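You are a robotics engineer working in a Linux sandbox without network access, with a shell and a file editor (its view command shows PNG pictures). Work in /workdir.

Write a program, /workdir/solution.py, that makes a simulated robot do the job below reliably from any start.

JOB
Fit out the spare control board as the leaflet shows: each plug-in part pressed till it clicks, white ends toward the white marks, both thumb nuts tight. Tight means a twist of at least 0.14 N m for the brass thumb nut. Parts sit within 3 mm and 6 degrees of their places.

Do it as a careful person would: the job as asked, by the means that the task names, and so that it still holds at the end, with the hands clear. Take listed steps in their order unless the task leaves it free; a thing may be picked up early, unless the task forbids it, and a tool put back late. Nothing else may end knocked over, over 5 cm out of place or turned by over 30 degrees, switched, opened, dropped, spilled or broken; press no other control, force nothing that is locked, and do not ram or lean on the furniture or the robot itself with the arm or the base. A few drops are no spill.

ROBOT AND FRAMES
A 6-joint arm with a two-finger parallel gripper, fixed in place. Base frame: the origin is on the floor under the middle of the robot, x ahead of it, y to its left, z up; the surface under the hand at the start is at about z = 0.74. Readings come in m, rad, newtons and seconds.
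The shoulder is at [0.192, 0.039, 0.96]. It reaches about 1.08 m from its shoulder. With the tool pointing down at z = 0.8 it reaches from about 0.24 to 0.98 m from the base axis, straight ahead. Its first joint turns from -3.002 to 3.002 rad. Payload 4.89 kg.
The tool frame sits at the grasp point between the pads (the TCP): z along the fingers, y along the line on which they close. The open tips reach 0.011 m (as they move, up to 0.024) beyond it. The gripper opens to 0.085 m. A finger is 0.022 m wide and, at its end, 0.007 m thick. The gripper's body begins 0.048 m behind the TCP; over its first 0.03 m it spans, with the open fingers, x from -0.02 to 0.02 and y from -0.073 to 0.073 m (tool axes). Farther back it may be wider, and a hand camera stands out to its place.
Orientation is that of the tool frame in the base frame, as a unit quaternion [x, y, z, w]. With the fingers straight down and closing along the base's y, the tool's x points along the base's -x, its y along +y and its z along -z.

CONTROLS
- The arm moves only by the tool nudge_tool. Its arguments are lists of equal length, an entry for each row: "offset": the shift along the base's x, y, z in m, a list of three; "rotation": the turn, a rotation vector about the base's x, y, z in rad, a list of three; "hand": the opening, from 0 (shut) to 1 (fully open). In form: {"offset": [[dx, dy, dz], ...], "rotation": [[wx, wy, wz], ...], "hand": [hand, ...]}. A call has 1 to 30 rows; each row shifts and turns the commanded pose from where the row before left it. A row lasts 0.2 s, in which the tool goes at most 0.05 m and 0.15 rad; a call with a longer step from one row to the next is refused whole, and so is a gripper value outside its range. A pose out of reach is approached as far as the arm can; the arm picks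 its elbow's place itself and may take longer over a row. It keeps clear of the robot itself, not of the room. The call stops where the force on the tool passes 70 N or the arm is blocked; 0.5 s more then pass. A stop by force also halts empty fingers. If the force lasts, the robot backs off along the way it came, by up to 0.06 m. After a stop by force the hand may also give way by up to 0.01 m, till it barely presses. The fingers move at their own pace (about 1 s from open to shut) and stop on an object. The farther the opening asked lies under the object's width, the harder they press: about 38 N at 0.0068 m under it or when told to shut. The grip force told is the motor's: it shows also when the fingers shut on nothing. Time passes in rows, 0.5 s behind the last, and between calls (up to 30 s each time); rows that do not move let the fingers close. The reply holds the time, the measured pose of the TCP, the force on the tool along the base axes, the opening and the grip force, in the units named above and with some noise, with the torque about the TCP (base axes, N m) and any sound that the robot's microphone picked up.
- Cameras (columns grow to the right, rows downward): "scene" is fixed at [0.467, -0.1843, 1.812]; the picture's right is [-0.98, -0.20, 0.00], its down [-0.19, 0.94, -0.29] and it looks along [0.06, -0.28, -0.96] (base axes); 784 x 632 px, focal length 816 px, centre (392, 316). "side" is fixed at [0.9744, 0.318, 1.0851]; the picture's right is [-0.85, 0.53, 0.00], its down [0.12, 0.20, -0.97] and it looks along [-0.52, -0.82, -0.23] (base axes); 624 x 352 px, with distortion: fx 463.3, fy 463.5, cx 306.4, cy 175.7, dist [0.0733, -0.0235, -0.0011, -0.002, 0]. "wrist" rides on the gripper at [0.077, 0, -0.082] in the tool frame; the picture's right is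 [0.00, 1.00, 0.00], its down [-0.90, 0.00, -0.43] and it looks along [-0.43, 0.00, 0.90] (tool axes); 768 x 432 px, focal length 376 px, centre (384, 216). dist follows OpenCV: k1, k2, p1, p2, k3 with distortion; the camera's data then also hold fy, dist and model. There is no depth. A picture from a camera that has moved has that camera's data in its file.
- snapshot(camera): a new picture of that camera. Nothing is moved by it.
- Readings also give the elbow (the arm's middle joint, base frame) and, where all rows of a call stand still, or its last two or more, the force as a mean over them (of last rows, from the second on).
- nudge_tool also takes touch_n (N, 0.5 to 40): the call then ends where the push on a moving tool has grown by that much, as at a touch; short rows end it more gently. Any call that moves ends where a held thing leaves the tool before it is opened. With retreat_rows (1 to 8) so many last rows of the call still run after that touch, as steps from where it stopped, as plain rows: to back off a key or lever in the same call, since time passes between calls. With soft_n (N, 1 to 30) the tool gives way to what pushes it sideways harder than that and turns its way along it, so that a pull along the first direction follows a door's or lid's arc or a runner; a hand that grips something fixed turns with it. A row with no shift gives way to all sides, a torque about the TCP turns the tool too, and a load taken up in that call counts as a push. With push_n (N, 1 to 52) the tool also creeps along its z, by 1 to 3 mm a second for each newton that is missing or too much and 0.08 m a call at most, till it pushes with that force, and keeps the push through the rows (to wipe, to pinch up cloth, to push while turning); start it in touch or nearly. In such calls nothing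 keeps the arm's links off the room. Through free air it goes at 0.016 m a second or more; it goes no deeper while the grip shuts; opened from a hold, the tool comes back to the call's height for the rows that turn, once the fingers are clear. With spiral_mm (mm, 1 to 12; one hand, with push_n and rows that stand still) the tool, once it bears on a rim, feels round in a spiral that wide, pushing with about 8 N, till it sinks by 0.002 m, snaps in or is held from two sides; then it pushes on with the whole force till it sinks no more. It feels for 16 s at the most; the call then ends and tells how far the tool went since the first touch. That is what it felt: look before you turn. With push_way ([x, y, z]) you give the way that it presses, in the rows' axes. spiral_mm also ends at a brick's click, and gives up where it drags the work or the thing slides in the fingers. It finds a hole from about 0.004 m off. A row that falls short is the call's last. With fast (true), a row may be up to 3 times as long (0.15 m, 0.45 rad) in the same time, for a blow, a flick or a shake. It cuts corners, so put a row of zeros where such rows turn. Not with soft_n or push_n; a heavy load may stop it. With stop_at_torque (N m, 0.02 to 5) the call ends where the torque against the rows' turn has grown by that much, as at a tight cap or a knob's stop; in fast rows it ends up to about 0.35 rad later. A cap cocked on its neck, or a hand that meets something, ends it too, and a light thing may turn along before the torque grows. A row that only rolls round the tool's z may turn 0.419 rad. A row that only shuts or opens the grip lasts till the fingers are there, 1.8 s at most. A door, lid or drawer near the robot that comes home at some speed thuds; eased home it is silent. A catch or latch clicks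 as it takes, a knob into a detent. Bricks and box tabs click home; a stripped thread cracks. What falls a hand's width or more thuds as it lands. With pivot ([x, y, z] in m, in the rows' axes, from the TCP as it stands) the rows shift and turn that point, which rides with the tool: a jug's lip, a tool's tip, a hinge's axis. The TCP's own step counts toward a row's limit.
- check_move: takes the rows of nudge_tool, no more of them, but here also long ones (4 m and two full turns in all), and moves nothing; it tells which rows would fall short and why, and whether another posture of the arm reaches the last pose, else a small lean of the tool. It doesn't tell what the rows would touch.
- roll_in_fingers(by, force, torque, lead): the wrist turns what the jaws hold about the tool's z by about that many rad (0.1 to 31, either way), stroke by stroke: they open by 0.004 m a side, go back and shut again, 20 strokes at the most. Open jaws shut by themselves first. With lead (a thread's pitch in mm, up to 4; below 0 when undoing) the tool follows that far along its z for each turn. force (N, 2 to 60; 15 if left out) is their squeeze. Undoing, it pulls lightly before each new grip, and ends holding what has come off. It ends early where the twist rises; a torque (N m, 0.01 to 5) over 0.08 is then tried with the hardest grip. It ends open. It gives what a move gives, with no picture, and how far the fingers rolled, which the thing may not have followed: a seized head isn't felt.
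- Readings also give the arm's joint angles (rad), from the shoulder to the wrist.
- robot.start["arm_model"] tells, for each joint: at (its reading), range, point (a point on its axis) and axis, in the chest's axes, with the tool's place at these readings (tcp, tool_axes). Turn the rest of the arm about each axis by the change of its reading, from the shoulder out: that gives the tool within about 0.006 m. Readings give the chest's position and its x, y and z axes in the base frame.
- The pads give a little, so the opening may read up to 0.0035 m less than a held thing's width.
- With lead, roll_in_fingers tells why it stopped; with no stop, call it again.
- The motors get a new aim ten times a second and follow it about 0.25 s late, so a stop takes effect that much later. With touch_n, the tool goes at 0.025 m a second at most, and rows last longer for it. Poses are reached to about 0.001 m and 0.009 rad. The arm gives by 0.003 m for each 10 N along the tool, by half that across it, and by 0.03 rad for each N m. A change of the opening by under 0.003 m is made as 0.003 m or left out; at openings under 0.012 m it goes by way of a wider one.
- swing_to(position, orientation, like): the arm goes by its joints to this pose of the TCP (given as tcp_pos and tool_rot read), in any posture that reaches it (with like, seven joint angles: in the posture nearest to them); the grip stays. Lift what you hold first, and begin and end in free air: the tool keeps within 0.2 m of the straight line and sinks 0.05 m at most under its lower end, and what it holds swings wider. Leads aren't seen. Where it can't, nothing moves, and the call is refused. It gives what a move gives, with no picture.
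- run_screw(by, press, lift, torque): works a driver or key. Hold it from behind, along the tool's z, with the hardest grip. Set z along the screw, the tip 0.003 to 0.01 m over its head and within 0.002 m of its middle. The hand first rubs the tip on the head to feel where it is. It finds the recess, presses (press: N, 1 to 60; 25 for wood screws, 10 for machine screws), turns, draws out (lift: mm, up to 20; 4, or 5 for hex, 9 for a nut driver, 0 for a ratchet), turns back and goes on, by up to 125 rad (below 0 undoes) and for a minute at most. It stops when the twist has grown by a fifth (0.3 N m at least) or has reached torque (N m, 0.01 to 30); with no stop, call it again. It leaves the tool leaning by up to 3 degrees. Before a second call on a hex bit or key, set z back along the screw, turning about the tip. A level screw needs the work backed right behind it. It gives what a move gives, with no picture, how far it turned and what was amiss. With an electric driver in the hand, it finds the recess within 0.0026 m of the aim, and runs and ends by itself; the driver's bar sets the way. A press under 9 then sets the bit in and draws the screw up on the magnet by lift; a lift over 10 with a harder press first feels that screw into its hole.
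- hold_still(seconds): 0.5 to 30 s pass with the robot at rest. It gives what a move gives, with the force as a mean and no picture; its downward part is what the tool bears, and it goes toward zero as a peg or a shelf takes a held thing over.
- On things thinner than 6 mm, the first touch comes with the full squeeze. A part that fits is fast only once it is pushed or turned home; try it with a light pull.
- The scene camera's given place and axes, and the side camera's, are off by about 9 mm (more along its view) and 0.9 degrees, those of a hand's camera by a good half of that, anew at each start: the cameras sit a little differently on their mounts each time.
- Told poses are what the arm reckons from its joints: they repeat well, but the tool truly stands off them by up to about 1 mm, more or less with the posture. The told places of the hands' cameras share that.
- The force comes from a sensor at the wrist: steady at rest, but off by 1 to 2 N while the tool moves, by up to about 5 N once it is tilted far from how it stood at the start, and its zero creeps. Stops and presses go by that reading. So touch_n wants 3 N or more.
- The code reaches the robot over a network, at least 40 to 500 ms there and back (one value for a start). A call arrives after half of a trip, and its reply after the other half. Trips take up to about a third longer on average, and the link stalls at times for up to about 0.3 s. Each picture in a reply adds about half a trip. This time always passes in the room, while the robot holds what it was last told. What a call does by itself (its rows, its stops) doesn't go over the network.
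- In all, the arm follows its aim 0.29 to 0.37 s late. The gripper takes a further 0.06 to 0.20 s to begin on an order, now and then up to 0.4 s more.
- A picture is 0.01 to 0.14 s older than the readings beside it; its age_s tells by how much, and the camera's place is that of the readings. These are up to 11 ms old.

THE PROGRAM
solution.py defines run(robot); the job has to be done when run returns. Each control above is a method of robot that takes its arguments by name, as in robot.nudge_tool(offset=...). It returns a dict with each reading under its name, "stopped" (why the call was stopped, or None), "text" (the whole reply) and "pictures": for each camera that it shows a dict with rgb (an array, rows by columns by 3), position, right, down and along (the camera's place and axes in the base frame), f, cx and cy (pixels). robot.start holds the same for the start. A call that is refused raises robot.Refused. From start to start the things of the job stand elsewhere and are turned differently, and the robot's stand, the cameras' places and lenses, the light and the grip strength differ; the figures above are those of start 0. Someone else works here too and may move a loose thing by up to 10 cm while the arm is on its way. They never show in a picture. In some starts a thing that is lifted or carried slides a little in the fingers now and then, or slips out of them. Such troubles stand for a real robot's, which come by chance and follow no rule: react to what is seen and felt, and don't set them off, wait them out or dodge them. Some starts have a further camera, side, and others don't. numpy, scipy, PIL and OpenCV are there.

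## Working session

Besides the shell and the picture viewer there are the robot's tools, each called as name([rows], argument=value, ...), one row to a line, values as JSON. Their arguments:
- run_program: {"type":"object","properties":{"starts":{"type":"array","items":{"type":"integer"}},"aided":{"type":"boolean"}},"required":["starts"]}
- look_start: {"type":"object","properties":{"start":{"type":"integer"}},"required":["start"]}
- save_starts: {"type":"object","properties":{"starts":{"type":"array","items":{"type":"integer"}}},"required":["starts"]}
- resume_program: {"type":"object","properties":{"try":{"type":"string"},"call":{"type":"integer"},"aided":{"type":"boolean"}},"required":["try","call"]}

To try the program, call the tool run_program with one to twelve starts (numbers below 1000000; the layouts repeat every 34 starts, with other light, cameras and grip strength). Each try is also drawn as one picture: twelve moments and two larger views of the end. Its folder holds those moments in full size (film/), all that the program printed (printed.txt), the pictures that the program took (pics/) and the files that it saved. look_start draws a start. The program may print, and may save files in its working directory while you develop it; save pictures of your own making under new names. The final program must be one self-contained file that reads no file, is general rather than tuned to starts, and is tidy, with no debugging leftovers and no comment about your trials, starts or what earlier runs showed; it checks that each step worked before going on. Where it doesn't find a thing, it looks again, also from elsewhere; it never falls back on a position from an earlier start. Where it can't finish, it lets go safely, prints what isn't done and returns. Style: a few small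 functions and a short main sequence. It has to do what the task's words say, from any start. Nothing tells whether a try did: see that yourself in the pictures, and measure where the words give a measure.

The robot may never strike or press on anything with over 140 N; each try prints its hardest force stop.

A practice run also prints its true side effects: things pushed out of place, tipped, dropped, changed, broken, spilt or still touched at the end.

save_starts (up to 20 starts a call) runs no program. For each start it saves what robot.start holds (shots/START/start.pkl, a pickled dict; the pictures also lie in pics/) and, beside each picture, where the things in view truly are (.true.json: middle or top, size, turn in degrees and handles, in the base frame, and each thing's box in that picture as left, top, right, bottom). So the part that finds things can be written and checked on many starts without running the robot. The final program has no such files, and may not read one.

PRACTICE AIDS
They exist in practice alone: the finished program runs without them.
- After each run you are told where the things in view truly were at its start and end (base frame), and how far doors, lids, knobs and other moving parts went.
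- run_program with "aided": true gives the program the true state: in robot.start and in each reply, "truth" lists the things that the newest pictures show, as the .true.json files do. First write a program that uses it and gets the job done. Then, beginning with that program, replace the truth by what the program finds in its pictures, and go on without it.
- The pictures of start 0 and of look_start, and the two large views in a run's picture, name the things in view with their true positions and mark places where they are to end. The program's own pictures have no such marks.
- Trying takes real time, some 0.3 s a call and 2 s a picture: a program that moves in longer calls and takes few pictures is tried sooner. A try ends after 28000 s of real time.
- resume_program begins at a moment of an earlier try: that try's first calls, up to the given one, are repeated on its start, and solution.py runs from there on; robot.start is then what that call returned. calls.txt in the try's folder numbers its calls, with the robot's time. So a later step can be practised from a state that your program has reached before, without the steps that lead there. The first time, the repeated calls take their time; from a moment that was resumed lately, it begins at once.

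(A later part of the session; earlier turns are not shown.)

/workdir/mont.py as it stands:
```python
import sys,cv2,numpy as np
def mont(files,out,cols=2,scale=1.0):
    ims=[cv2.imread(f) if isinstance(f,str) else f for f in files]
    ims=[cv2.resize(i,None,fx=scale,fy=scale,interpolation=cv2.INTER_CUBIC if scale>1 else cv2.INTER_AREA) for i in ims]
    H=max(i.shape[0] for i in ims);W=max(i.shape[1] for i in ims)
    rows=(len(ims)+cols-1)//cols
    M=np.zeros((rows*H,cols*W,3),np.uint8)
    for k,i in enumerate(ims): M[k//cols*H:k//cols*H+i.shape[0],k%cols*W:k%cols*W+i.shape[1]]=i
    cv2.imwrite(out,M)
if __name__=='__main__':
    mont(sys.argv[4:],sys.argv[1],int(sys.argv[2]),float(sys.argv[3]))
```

View /workdir/tmp/a.png

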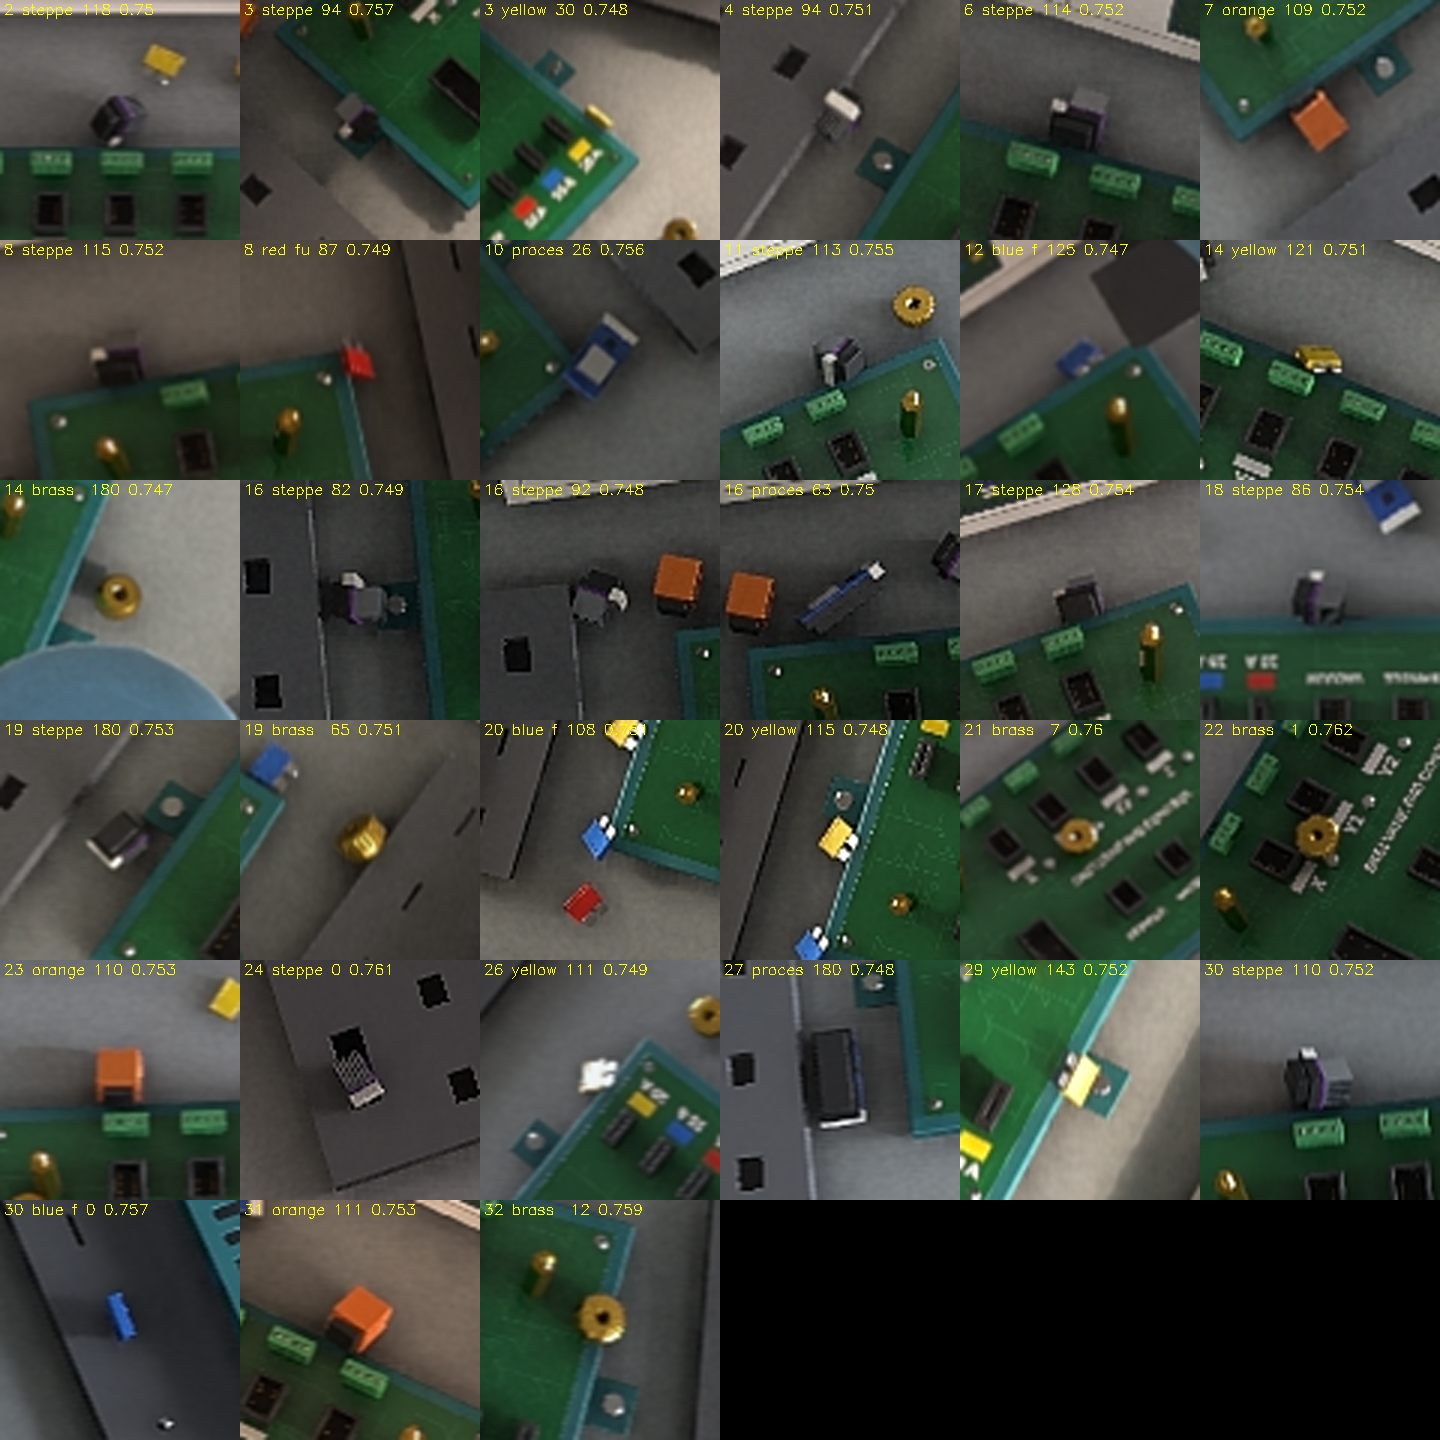

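```bash
mkdir -p /workdir/dev && cd /workdir/dev && cat > kin.py <<'E'
import numpy as np
from scipy.spatial.transform import Rotation
UP = np.array([0.0, 0.0, 1.0])

def turn(vector):
    return Rotation.from_rotvec(vector).as_matrix()

def pose(R=np.eye(3), p=(0, 0, 0)):
    T = np.eye(4)
    T[:3, :3], T[:3, 3] = R, p
    return T

def inv(T):
    return np.linalg.inv(T)

def hand_down(yaw, pitch=0.0, roll=0.0):
    return turn(UP * yaw) @ turn([0, pitch, 0]) @ turn([roll,0,0]) @ np.diag([-1.0, 1.0, -1.0])

def unit(v):
    return v / np.maximum(np.linalg.norm(v, axis=-1, keepdims=True), 1e-12)

def dot(a,b):
    return (a*b).sum(-1)

class Kinematics:
    def __init__(self, start):
        model = start["arm_model"]
        points = np.array(model["point"]) + start["chest position"]
        side = np.array(model["axis"][1])
        span = lambda a, b: np.linalg.norm(np.cross(points[b] - points[a], side))
        self.base = points[0]
        self.upper, self.fore = span(1, 3), span(3, 4)
        self.offset = (points[5] - points[0]) @ side
        tool_z = np.array(model["tool_axes"][2])
        reach = np.array(model["tcp"]) + start["chest position"] - points[5]
        self.hand = reach @ tool_z
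        self.wrist = np.linalg.norm(reach - self.hand * tool_z)
        self.limits = np.delete(model["range"], 2, axis=0)

    def solve(self, T):
        x, z = T[..., :3, 0], T[..., :3, 2]
        centre = T[..., :3, 3] - self.hand * z - self.base
        radius = np.hypot(centre[..., 0], centre[..., 1])
        q1 = np.arctan2(centre[..., 1], centre[..., 0]) - np.arcsin(np.minimum(self.offset / radius, 1))
        out = np.stack([np.cos(q1), np.sin(q1), 0 * q1], -1)
        side = np.cross(UP, out)
        link = unit(np.cross(z, side))
        q5 = np.arccos(np.clip(dot(z, side), -1, 1))
        q6 = np.arctan2(dot(np.cross(-link, x), z), dot(-link, x))
        wrist = centre - self.wrist * link
        r, h = dot(wrist, out), wrist[..., 2]
        bend = (r * r + h * h - self.upper ** 2 - self.fore ** 2) / (2 * self.upper * self.fore)
        q3 = np.arccos(np.clip(bend, -1, 1))
        q2 = np.arctan2(r, h) - np.arctan2(self.fore * np.sin(q3), self.upper + self.fore * np.cos(q3))
        q4 = q2 + q3 + np.arctan2(link[..., 2], dot(link, out))
        return np.stack([q1, q2, q3, q4, q5, q6], -1)
E
cat > /tmp/t.py <<'E'
import sys,pickle,re; sys.path.insert(0,'/workdir/dev')
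from kin import *
np.set_printoptions(precision=3,suppress=True)
d=pickle.load(open('/workdir/shots/1/start.pkl','rb'))
k=Kinematics(d); print(vars(k))
t=open('/workdir/runs/004_start1/printed.txt').read()
for p,r,q in zip(re.findall(r'tcp_pos: (.*)',t),re.findall(r'tool_rot: (.*)',t),re.findall(r'joint angles: (.*)',t)):
    print(k.solve(pose(Rotation.from_quat(eval(r)).as_matrix(),eval(p))),np.delete(eval(q),2))
import cv2
for s in range(34):
    d=pickle.load(open(f'/workdir/shots/{s}/start.pkl','rb')); c=d['pictures']['scene']
    hsv=cv2.cvtColor(c['rgb'],cv2.COLOR_RGB2HSV)
    m=((hsv[...,0]>45)&(hsv[...,0]<100)&(hsv[...,1]>90)).astype(np.uint8)
    m=cv2.morphologyEx(m,cv2.MORPH_CLOSE,np.ones((5,5)))
    best=None
    for ct in cv2.findContours(m,cv2.RETR_EXTERNAL,cv2.CHAIN_APPROX_NONE)[0]:
        uv=ct[:,0].astype(float)
        ray=np.array(c['along'])+np.outer((uv[:,0]-c['cx'])/c['f'],c['right'])+np.outer((uv[:,1]-c['cy'])/c['f'],c['down'])
        P=c['position']+ray*((0.75-c['position'][2])/ray[:,2:])
        r=cv2.minAreaRect(P[:,:2].astype(np.float32)*1000); a=cv2.contourArea(P[:,:2].astype(np.float32)*1000)
        if best is None or a>best[0]: best=(a,r)
    r=best[1]; print(s,np.array(r[0]),np.array(r[1]),round(r[2]),round(np.hypot(r[0][0]-60,r[0][1])))
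E
python3 /tmp/t.py
```

```text
{'base': array([0.06, 0.  , 0.96]), 'upper': np.float64(0.42500628278519603), 'fore': np.float64(0.3919776352552768), 'offset': np.float64(0.13397088000000001), 'hand': np.float64(0.24201772), 'wrist': np.float64(0.09999683770256025), 'limits': array([[-2.967,  2.967],
       [-1.658,  1.955],
       [ 0.035,  2.862],
       [-1.152,  4.765],
       [-2.967,  2.967],
       [-3.054,  3.054]])}
[-0.331  1.254  0.163  0.997  1.71  -0.302] [-0.332  1.257  0.157  0.993  1.71  -0.302]
[-0.265  1.187  0.5    1.255  1.686 -0.24 ] [-0.265  1.185  0.503  1.258  1.686 -0.241]
[-0.393  1.324  0.228  1.138  1.736 -0.358] [-0.393  1.323  0.229  1.14   1.737 -0.36 ]
[-0.368  0.823  0.887  2.12   1.421 -0.334] [-0.368  0.822  0.887  2.121  1.421 -0.335]
[-0.23   1.2    0.252  1.878  1.479 -0.208] [-0.23   1.201  0.251  1.878  1.478 -0.208]
[-0.319  1.324  0.     1.743  1.438 -0.289] [-0.319  1.316  0.019  1.754  1.438 -0.29 ]
[-0.317  1.207  0.351  1.813  1.488 -0.309] [-0.318  1.204  0.358  1.817  1.489 -0.309]
[-0.116  1.142  0.488  1.893  1.542 -0.114] [-0.117  1.14   0.492  1.897  1.541 -0.113]
[0.055 1.225 0.347 1.141 1.552 0.049] [0.054 1.227 0.344 1.14  1.552 0.049]
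[-0.102  0.599  1.787  2.388  1.573 -0.102] [-0.103  0.599  1.787  2.389  1.571 -0.103]
[-0.298  0.596  1.793  2.391  1.568 -0.298] [-0.297  0.595  1.792  2.391  1.569 -0.298]
[-0.588  0.651  1.653  2.307  1.569 -0.588] [-0.586  0.651  1.653  2.306  1.569 -0.588]
[-0.528  1.361  0.049  1.077  1.761 -0.495] [-0.527  1.365  0.04   1.072  1.761 -0.496]
0 [ 513.432 -571.571] [313.275 173.951] 46 730
1 [ 768.497 -153.813] [305.314 169.71 ] 90 725
2 [609.252 384.706] [171.108 301.236] 0 671
3 [650.373 342.059] [173.086 305.005] 0 682
4 [618.667 337.738] [306.768 172.08 ] 89 653
5 [734.934 353.24 ] [300.395 166.435] 90 762
6 [777.95 189.33] [305.692 172.771] 90 742
7 [641.566 256.343] [312.772 173.636] 90 636
8 [318.031 670.792] [169.208 300.756] 45 719
9 [250.374 749.121] [175.691 313.958] 45 773
10 [ 712.972 -253.765] [175.277 312.818] 0 701
11 [653.246 269.695] [307.781 176.976] 89 652
12 [622.135 239.05 ] [172.669 307.181] 0 611
13 [602.222 320.454] [305.082 171.559] 89 630
14 [250.48  676.851] [172.144 306.963] 45 703
15 [241.372 749.244] [172.197 305.732] 45 771
16 [713.232 416.522] [308.548 173.93 ] 89 775
17 [610.335 257.67 ] [304.981 172.035] 89 608
18 [549.975 443.981] [173.778 306.839] 46 661
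19 [597.456 287.926] [170.384 303.081] 1 610
20 [607.155 295.466] [169.875 305.304] 0 622
21 [600.803 518.161] [169.668 302.448] 44 749
22 [617.838 283.978] [307.773 171.648] 89 626
23 [294.623 633.775] [173.914 309.436] 45 676
24 [604.359 376.647] [308.193 172.35 ] 88 662
25 [359.957 639.567] [173.178 306.63 ] 46 706
26 [587.629 337.765] [307.104 172.015] 89 626
27 [664.984 327.278] [175.941 312.532] 0 688
28 [626.287 343.247] [172.762 305.889] 0 662
29 [604.416 346.919] [174.671 294.729] 0 646
30 [616.306 291.536] [310.574 175.576] 89 628
31 [593.234 277.902] [168.652 289.701] 1 601
32 [350.541 708.077] [170.352 305.325] 45 765
33 [694.298 230.335] [169.523 301.955] 44 675
```

```bash
cd /workdir/dev && sed -n '/== 4 /,/== 5 /p' /tmp/all.txt; cat ../shots/4/pics/000_side.json; cat > h0.py <<'E'
import pickle, numpy as np
from kin import *
CAM=pose(np.array([[0,1,0],[-0.903,0,-0.4297],[-0.4297,0,0.903]]).T,[0.077,0,-0.0816])
class H:
    def __init__(s,robot):
        s.r=robot; s.k=Kinematics(robot.start); s.last=robot.start; s.T=s.meas(); s.h=1.0; s.shots=[]
    def meas(s): return pose(Rotation.from_quat(s.last['tool_rot']).as_matrix(),s.last['tcp_pos'])
    def ok(s,T):
        q=s.k.solve(T); return q[2]>0.15 and abs(q[5])<2.95
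    def go(s,T,step=0.045,hand=None,rot=0.14,**kw):
        if hand is not None: s.h=hand
        w=Rotation.from_matrix(T[:3,:3]@s.T[:3,:3].T).as_rotvec()
        dq=s.k.solve(T)[5]-s.k.solve(s.T)[5]
        a=np.linalg.norm(w)
        if a>1.5 and dq*w[2]>0: w=w/a*(a-2*np.pi)
        d=T[:3,3]-s.T[:3,3]
        n=int(max(1,np.ceil(np.linalg.norm(d)/step),np.ceil(np.linalg.norm(w)/rot)))
        for i in range(0,n,30):
            m=min(30,n-i)
            s.last=s.r.nudge_tool(offset=[list(d/n)]*m,rotation=[list(w/n)]*m,hand=[s.h]*m,**kw)
        s.T=T.copy()
        if s.last['stopped'] or 'out of reach' in s.last['text']:
            print('STOP',s.last['text']); s.T=s.meas()
        return s.last
    def snap(s,tag,cam='wrist',still=True):
        if still: s.last=s.r.hold_still(seconds=0.5)
        r=s.r.snapshot(camera=cam); p=dict(r['pictures'][cam]); p['tag']=tag; p['T']=s.meas(); p['cmd']=s.T.copy(); p['width']=s.last['gripper_width']; p['truth']=r.get('truth'); p['cam']=cam
        s.shots.append(p); pickle.dump(s.shots,open('shots.pkl','wb')); return p
    def look(s,tag,target,dist,yaw,pitch=25.4,down=0.0,zmin=0.80):
        R=hand_down(np.radians(yaw),np.radians(pitch))
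        C=pose(R)@CAM
        T=pose(R,np.array(target)-dist*unit(C[:3,2]+down*C[:3,1])-C[:3,3])
        if not s.ok(T) or T[2,3]<zmin: print('skip',tag,yaw,T[:3,3],s.k.solve(T)); return
        if np.linalg.norm(T[:3,:3]-s.T[:3,:3])>0.3 or np.linalg.norm(T[:3,3]-s.T[:3,3])>0.06:
            for X in (s.T,T):
                U=X.copy(); U[2,3]=max(U[2,3],0.86); s.go(U)
        s.go(T); s.snap(tag)
E
cat > ../solution.py <<'E'
import sys; sys.path.insert(0,'/workdir/dev')
from h0 import *
def run(robot):
    h=H(robot)
    th=robot.start['truth']
    print(th)
    B=np.array([0.619,0.338,0.752])
    for yaw,p in ((0,25),(0,0),(90,25),(90,0),(150,0),(-90,0),(-90,25),(-45,45)): h.look('board',B,0.27,yaw,p)
    for dx in (-0.035,0.035):
        for dy in (-0.09,-0.03,0.03,0.09):
            h.look('boardc',B+[dx,dy,0],0.175,0,25)
    for dy in (-0.09,-0.03,0.03,0.09):
        h.look('boardc',B+[0,dy,0],0.2,0,-10,zmin=0.83)
    for dy in (-0.09,0.09):
        h.look('boardc',B+[0,dy,0],0.2,90*np.sign(dy),-10,zmin=0.83)
    pickle.dump(th,open('truth.pkl','wb'))
E
```

```text
== 4 [0.5566, 0.0614, 1.0909] [-0.001, 1.0, -0.001, 0.0] ['scene', 'wrist', 'side'] [0.0803, 0.1365, 0.0] [-0.0002, 0.0001, 0.9601]
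    bar towel      [0.743, -0.162, 0.76] None None None {'corners': [[0.626, -0.198, 0.743], [0.774, -0.275, 0.759], [0.838, -0.158, 0.761], [0.703, -0.045, 0.741]], 'top_z': 0.813, 'own_corners': [[0.703, -0.045, 0.741], [0.785, -0.121, 0.741], [0.737, -0.251, 0.741], [0.626, -0.198, 0.743]], 'lies_open': 0.27}
    blue fuse      [0.56, 0.164, 0.742] 171.0 87 [0.739, 0.745] 
    brass thumb nu [0.443, 0.158, 0.747] -61.0 0 [0.74, 0.754] 
    brass thumb nu [0.452, 0.307, 0.747] -75.0 0 [0.74, 0.754] 
    control board  [0.863, 0.256, 0.873] -95.0 0 [0.74, 1.005] 
    fuse and hood  [0.566, 0.046, 0.756] -93.0 0 [0.74, 0.772] 
    orange relay   [0.364, 0.399, 0.748] -132.0 90 [0.74, 0.757] 
    orange relay   [0.601, 0.697, 0.748] 75.0 90 [0.74, 0.757] 
    processor modu [0.407, 0.593, 0.748] -93.0 0 [0.74, 0.756] 
    red fuse       [0.505, 0.256, 0.742] -169.0 87 [0.739, 0.745] 
    stepper driver [0.43, 0.39, 0.748] -67.0 96 [0.739, 0.758] 
    stepper driver [0.483, 0.462, 0.748] 152.0 96 [0.739, 0.758] 
    stepper driver [0.615, 0.516, 0.751] 84.0 94 [0.739, 0.764] 
    stepper driver [0.79, 0.508, 0.748] -1.0 96 [0.739, 0.758] 
    vented hood    [0.564, 0.017, 0.767] -3.0 0 [0.761, 0.774] 
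    yellow fuse    [0.514, 0.17, 0.742] -29.0 87 [0.739, 0.745] 
== 5 [0.3, 0.4621, 1.1062] [0.0, 1.0, 0.0, 0.0] ['scene', 'wrist', 'side'] [-0.042, 0.093, 0.0] [0.0002, 0.0, 0.96]
{"position": [0.0131, -0.306, 1.0924], "right": [0.7538, -0.6571, 0.0], "down": [-0.165, -0.1893, -0.9679], "along": [0.636, 0.7296, -0.2512], "f": 461.9, "cx": 306.4, "cy": 175.7, "fy": 462.1, "dist": [0.0733, -0.0235, -0.0011, -0.002, 0], "model": "radial", "age_s": 0.039}
```

run_program(starts=[4], aided=true)

```text
start 4: the program ran to its end; ended at 120 s after 104 calls; force stops 0; side effects: none; picture: runs/005_start4/film.png
truly, at the start (base frame, m): vented hood middle [0.564, 0.017, 0.767], turned -3.0 degrees; stepper driver middle [0.43, 0.39, 0.748], turned -67.0 degrees; stepper driver middle [0.615, 0.516, 0.751], turned 84.0 degrees; stepper driver middle [0.483, 0.462, 0.748], turned 152.0 degrees; stepper driver middle [0.79, 0.508, 0.748], turned -1.0 degrees; processor module middle [0.407, 0.593, 0.748], turned -93.0 degrees; orange relay middle [0.601, 0.697, 0.748], turned 75.0 degrees; orange relay middle [0.364, 0.399, 0.748], turned -132.0 degrees; red fuse middle [0.505, 0.256, 0.742], turned -169.0 degrees; blue fuse middle [0.56, 0.164, 0.742], turned 171.0 degrees; yellow fuse middle [0.514, 0.17, 0.742], turned -29.0 degrees; brass thumb nut middle [0.452, 0.307, 0.747], turned -75.0 degrees; brass thumb nut middle [0.443, 0.158, 0.747], turned -61.0 degrees; fuse and hood holder middle [0.566, 0.046, 0.756], turned -93.0 degrees; bar towel middle [0.743, -0.162, 0.76], its own corners [[0.703, -0.045, 0.741], [0.785, -0.121, 0.741], [0.737, -0.251, 0.741], [0.626, -0.198, 0.743]], 27% lying open; control board leaflet middle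 [0.863, 0.256, 0.873], turned -95.0 degrees
truly, at the end (base frame, m): vented hood middle [0.564, 0.017, 0.767], turned -3.0 degrees; stepper driver middle [0.43, 0.39, 0.748], turned -67.0 degrees; stepper driver middle [0.615, 0.516, 0.751], turned 84.0 degrees; stepper driver middle [0.483, 0.462, 0.748], turned 152.0 degrees; stepper driver middle [0.79, 0.508, 0.748], turned -1.0 degrees; processor module middle [0.407, 0.593, 0.748], turned -93.0 degrees; orange relay middle [0.601, 0.697, 0.748], turned 75.0 degrees; orange relay middle [0.364, 0.399, 0.748], turned -132.0 degrees; red fuse middle [0.505, 0.256, 0.742], turned -169.0 degrees; blue fuse middle [0.56, 0.164, 0.742], turned 171.0 degrees; yellow fuse middle [0.514, 0.17, 0.742], turned -29.0 degrees; brass thumb nut middle [0.452, 0.307, 0.747], turned -75.0 degrees; brass thumb nut middle [0.443, 0.158, 0.747], turned -61.0 degrees; module holder middle [0.602, 0.58, 0.747], turned -90.0 degrees; control board leaflet middle [0.863, 0.256, 0.873], turned -95.0 degrees; fuse and hood holder middle [0.566, 0.046, 0.756], turned -93.0 degrees
e': 'vented hood', 'centre': [0.564, 0.017, 0.767], 'size': [0.216, 0.044, 0.013], 'yaw': -3.0, 'tilt': 0, 'foot_top_z': [0.761, 0.774]}, {'name': 'stepper driver', 'centre': [0.43, 0.39, 0.748], 'size': [0.017, 0.023, 0.026], 'yaw': -67.0, 'tilt': 96, 'foot_top_z': [0.739, 0.758]}, {'name': 'stepper driver', 'centre': [0.615, 0.516, 0.751], 'size': [0.017, 0.023, 0.026], 'yaw': 84.0, 'tilt': 94, 'foot_top_z': [0.739, 0.764]}, {'name': 'stepper driver', 'centre': [0.483, 0.462, 0.748], 'size': [0.017, 0.023, 0.026], 'yaw': 152.0, 'tilt': 96, 'foot_top_z': [0.739, 0.758]}, {'name': 'stepper driver', 'centre': [0.79, 0.508, 0.748], 'size': [0.017, 0.023, 0.026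], 'yaw': -1.0, 'tilt': 96, 'foot_top_z': [0.739, 0.758]}, {'name': 'processor module', 'centre': [0.407, 0.593, 0.748], 'size': [0.021, 0.049, 0.016], 'yaw': -93.0, 'tilt': 0, 'foot_top_z': [0.74, 0.756]}, {'name': 'orange relay', 'centre': [0.601, 0.697, 0.748], 'size': [0.017, 0.02, 0.028], 'yaw': 75.0, 'tilt': 90, 'foot_top_z': [0.74, 0.757]}, {'name': 'orange relay', 'centre': [0.364, 0.399, 0.748], 'size': [0.017, 0.02, 0.028], 'yaw': -132.0, 'tilt': 90, 'foot_top_z': [0.74, 0.757]}, {'name': 'red fuse', 'centre': [0.505, 0.256, 0.742], 'size': [0.005, 0.019, 0.019], 'yaw': -169.0, 'tilt': 87, 'foot_top_z': [0.739, 0.745]}, {'name': 'blue fuse', 'centre': [0.56, 0.164, 0.742], 'size': [0.005, 0.019, 0.019], 'yaw': 171.0, 'tilt': 87, 'foot_top_z': [0.739, 0.745]}, {'name': 'yellow fuse', 'centre': [0.514, 0.17, 0.742], 'size': [0.005, 0.019, 0.019], 'yaw': -29.0, 'tilt': 87, 'foot_top_z': [0.739, 0.745]}, {'name': 'brass thumb nut', 'centre': [0.452, 0.307, 0.747], 'size': [0.022, 0.022, 0.014], 'yaw': -75.0, 'tilt': 0, 'foot_top_z': [0.74, 0.754]}, {'name': 'brass thumb nut', 'centre': [0.443, 0.158, 0.747], 'size': [0.022, 0.022, 0.014], 'yaw': -61.0, 'tilt': 0, 'foot_top_z': [0.74, 0.754]}, {'name': 'fuse and hood holder', 'centre': [0.566, 0.046, 0.756], 'size': [0.125, 0.24, 0.032], 'yaw': -93.0, 'tilt': 0, 'foot_top_z': [0.74, 0.772]}, {'name': 'bar towel', 'centre': [0.743, -0.162, 0.76], 'corners': [[0.626, -0.198, 0.743], [0.774, -0.275, 0.759], [0.838, -0.158, 0.761], [0.703, -0.045, 0.741]], 'top_z': 0.813, 'own_corners': [[0.703, -0.045, 0.741], [0.785, -0.121, 0.741], [0.737, -0.251, 0.741], [0.626, -0.198, 0.743]], 'lies_open': 0.27}, {'name': 'control board leaflet', 'centre': [0.863, 0.256, 0.873], 'size': [0.42, 0.193, 0.265], 'yaw': -95.0, 'tilt':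 0, 'foot_top_z': [0.74, 1.005]}]
```

```bash
cd /workdir; cat > solution.py <<'E'
import sys; sys.path.insert(0,'/workdir/dev')
from h0 import *
def run(robot):
    h=H(robot)
    for tag,c in (('driver',[0.43,0.39,0.748]),('relay',[0.364,0.399,0.748]),('proc',[0.407,0.593,0.748]),('fuse',[0.514,0.17,0.742]),('nut',[0.452,0.307,0.747])):
        for yaw in (-120,-60,0,60,120,180): h.look(tag,c,0.125,yaw,0,down=0.2,zmin=0.765)
        h.look(tag,c,0.145,0,25,down=0.2,zmin=0.77)
    for yaw,p in ((0,25),(90,25),(-90,0),(90,0),(0,0)): h.look('hood',[0.565,0.03,0.765],0.22,yaw,p)
    for yaw,p in ((0,-15),(90,-15),(-90,-15)): h.look('hood',[0.48,0.02,0.765],0.16,yaw,p,zmin=0.81)
    for yaw,p in ((0,25),(90,25),(90,0),(0,0)): h.look('holder',[0.602,0.58,0.754],0.22,yaw,p)
    # gripper in the side camera
    c=np.array([0.0131,-0.306,1.0924])+0.33*np.array([0.636,0.7296,-0.2512])
    h.go(pose(hand_down(0),[0.45,0.2,1.0]))
    for yaw,hand in ((49,1),(49,0.5),(49,0.25),(49,0),(-41,0.25)):
        T=pose(hand_down(np.radians(yaw)),c-[0,0,0.06])
        h.go(T,hand=hand); h.go(T); h.go(T); h.snap('grip','side'); h.snap('gripw')
E
```

```text
(no output)
```

run_program(starts=[4])

```text
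start 4: the program ran to its end; ended at 333 s after 241 calls; force stops 0; side effects: none; picture: runs/006_start4/film.png
truly, at the start (base frame, m): vented hood middle [0.564, 0.017, 0.767], turned -3.0 degrees; stepper driver middle [0.43, 0.39, 0.748], turned -67.0 degrees; stepper driver middle [0.615, 0.516, 0.751], turned 84.0 degrees; stepper driver middle [0.483, 0.462, 0.748], turned 152.0 degrees; stepper driver middle [0.79, 0.508, 0.748], turned -1.0 degrees; processor module middle [0.407, 0.593, 0.748], turned -93.0 degrees; orange relay middle [0.601, 0.697, 0.748], turned 75.0 degrees; orange relay middle [0.364, 0.399, 0.748], turned -132.0 degrees; red fuse middle [0.505, 0.256, 0.742], turned -169.0 degrees; blue fuse middle [0.56, 0.164, 0.742], turned 171.0 degrees; yellow fuse middle [0.514, 0.17, 0.742], turned -29.0 degrees; brass thumb nut middle [0.452, 0.307, 0.747], turned -75.0 degrees; brass thumb nut middle [0.443, 0.158, 0.747], turned -61.0 degrees; fuse and hood holder middle [0.566, 0.046, 0.756], turned -93.0 degrees; bar towel middle [0.743, -0.162, 0.76], its own corners [[0.703, -0.045, 0.741], [0.785, -0.121, 0.741], [0.737, -0.251, 0.741], [0.626, -0.198, 0.743]], 27% lying open; control board leaflet middle [0.863, 0.256, 0.873], turned -95.0 degrees
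truly, at the end (base frame, m): vented hood middle [0.564, 0.017, 0.767], turned -3.0 degrees; stepper driver middle [0.43, 0.39, 0.748], turned -67.0 degrees; stepper driver middle [0.615, 0.516, 0.751], turned 84.0 degrees; stepper driver middle [0.483, 0.462, 0.748], turned 152.0 degrees; stepper driver middle [0.79, 0.508, 0.748], turned -1.0 degrees; processor module middle [0.407, 0.593, 0.748], turned -93.0 degrees; orange relay middle [0.601, 0.697, 0.748], turned 75.0 degrees; orange relay middle [0.364, 0.399, 0.748], turned -132.0 degrees; red fuse middle [0.505, 0.256, 0.742], turned -169.0 degrees; blue fuse middle [0.56, 0.164, 0.742], turned 171.0 degrees; yellow fuse middle [0.514, 0.17, 0.742], turned -29.0 degrees; brass thumb nut middle [0.452, 0.307, 0.747], turned -75.0 degrees; brass thumb nut middle [0.443, 0.158, 0.747], turned -61.0 degrees; fuse and hood holder middle [0.566, 0.046, 0.756], turned -93.0 degrees
925, 0.0, -0.001]
wrist_force: [0.2, 0.5, -0.3]
torque: [-0.07, 0.02, -0.01]
gripper_width: 0.0
finger_force: 26.9
joint angles: [-1.016, -1.011, 0.0, 2.557, 1.545, 1.573, -1.796]
elbow: [-0.1241, 0.3101, 1.186]
out of reach, approached as far as the arm can: row 1 (row 1: the arm would meet the robot's body; short by 0.031 m and 0.07 rad)
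joints allow a turn about the tool's z of: [4.712, -1.222]
chest position: [-0.0002, 0.0001, 0.9601]
chest axes: [[1.0, 0.0, 0.0], [0.0, 1.0, 0.0], [0.0, 0.0, 1.0]]
STOP t: 328.0
tcp_pos: [0.2422, -0.0415, 0.9533]
tool_rot: [-0.365, 0.931, 0.001, -0.001]
wrist_force: [0.5, 0.6, -0.7]
torque: [-0.09, 0.08, -0.01]
gripper_width: 0.0208
finger_force: 0.0
joint angles: [-1.021, -1.014, 0.0, 2.557, 1.541, 1.573, -1.768]
elbow: [-0.1219, 0.312, 1.184]
out of reach, approached as far as the arm can: row 1 (row 1: the arm would meet the robot's body; short by 0.002 m and 0.105 rad)
joints allow a turn about the tool's z of: [2.793, -1.222]
chest position: [-0.0002, 0.0001, 0.9601]
chest axes: [[1.0, 0.0, 0.0], [0.0, 1.0, 0.0], [0.0, 0.0, 1.0]]
STOP t: 328.8
tcp_pos: [0.2422, -0.0415, 0.9533]
tool_rot: [-0.365, 0.931, 0.001, -0.001]
wrist_force: [0.2, 0.4, -0.5]
torque: [-0.06, 0.03, 0.0]
gripper_width: 0.0208
finger_force: 0.1
joint angles: [-1.021, -1.014, 0.0, 2.557, 1.541, 1.573, -1.768]
elbow: [-0.1219, 0.312, 1.184]
out of reach, approached as far as the arm can: row 1 (row 1: the arm would meet the robot's body; short by 0.003 m and 0.122 rad)
joints allow a turn about the tool's z of: [2.793, -1.222]
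chest position: [-0.0002, 0.0001, 0.9601]
chest axes: [[1.0, 0.0, 0.0], [0.0, 1.0, 0.0], [0.0, 0.0, 1.0]]
stops so far: 1
stopped in row 1: the arm was blocked (arm near the robot's body); the commanded pose is now the measured one
STOP t: 329.7
tcp_pos: [0.2422, -0.0415, 0.9533]
tool_rot: [-0.365, 0.931, 0.001, -0.001]
wrist_force: [0.3, 0.4, -0.4]
torque: [-0.07, 0.04, -0.01]
gripper_width: 0.0208
finger_force: 0.1
joint angles: [-1.021, -1.014, 0.0, 2.557, 1.541, 1.573, -1.768]
elbow: [-0.1219, 0.312, 1.184]
out of reach, approached as far as the arm can: row 1 (row 1: the arm would meet the robot's body; short by 0.002 m and 0.087 rad)
joints allow a turn about the tool's z of: [2.793, -1.222]
chest position: [-0.0002, 0.0001, 0.9601]
chest axes: [[1.0, 0.0, 0.0], [0.0, 1.0, 0.0], [0.0, 0.0, 1.0]]
stops so far: 2
stopped in row 1: the arm was blocked (arm near the robot's body); the commanded pose is now the measured one
```

```bash
cd /workdir; grep -a "^skip" runs/006_start4/printed.txt | cut -c1-120; python3 - <<'E'
import pickle,cv2,numpy as np
from mont import mont
S=pickle.load(open('runs/006_start4/shots.pkl','rb'))
ims=[]
for p in S:
    if p['tag'] in('driver','relay','proc','fuse','nut'):
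        w=200 if p['tag']=='proc' else 130
        cr=cv2.getRectSubPix(p['rgb'][...,::-1].copy(),(w,w),(384,216+75))
        ims.append(cv2.resize(cr,(260,260),interpolation=cv2.INTER_CUBIC))
mont(ims,'tmp/a.png',7)
mont([p['rgb'][...,::-1] for p in S if p['tag'] in('grip',)][:4],'tmp/b.png',2,1.2)
mont([p['rgb'][...,::-1] for p in S if p['tag'] in('hood','holder')],'tmp/c.png',3,0.8)
print([p['tag'] for p in S])
E
```

```text
skip fuse -120 [0.51290207 0.16809833 0.7605466 ] [0.07411822 0.42869986 2.21373217 2.64243202 1.57079633 2.16851332]
skip fuse -60 [0.51509793 0.16809833 0.7605466 ] [0.07376963 0.43171693 2.20787213 2.63958907 1.57079633 1.12096718]
skip fuse 0 [0.51619586 0.17       0.7605466 ] [0.07764958 0.43419437 2.20305732 2.63725169 1.57079633 0.07764958]
skip fuse 60 [0.51509793 0.17190167 0.7605466 ] [ 0.08188689  0.43366566  2.20408507  2.63775073  1.57079633 -0.96531066
skip fuse 120 [0.51290207 0.17190167 0.7605466 ] [ 0.0822726   0.43065591  2.20993339  2.6405893   1.57079633 -2.0121225
skip fuse 180 [0.51180414 0.17       0.7605466 ] [ 0.07838399  0.42816751  2.21476572  2.64293323  1.57079633 -3.0632086
['driver', 'driver', 'driver', 'driver', 'driver', 'driver', 'driver', 'relay', 'relay', 'relay', 'relay', 'relay', 'relay', 'relay', 'proc', 'proc', 'proc', 'proc', 'proc', 'proc', 'proc', 'fuse', 'nut', 'nut', 'nut', 'nut', 'nut', 'nut', 'nut', 'hood', 'hood', 'hood', 'hood', 'hood', 'hood', 'hood', 'hood', 'holder', 'holder', 'holder', 'holder', 'grip', 'gripw', 'grip', 'gripw', 'grip', 'gripw', 'grip', 'gripw', 'grip', 'gripw']
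```

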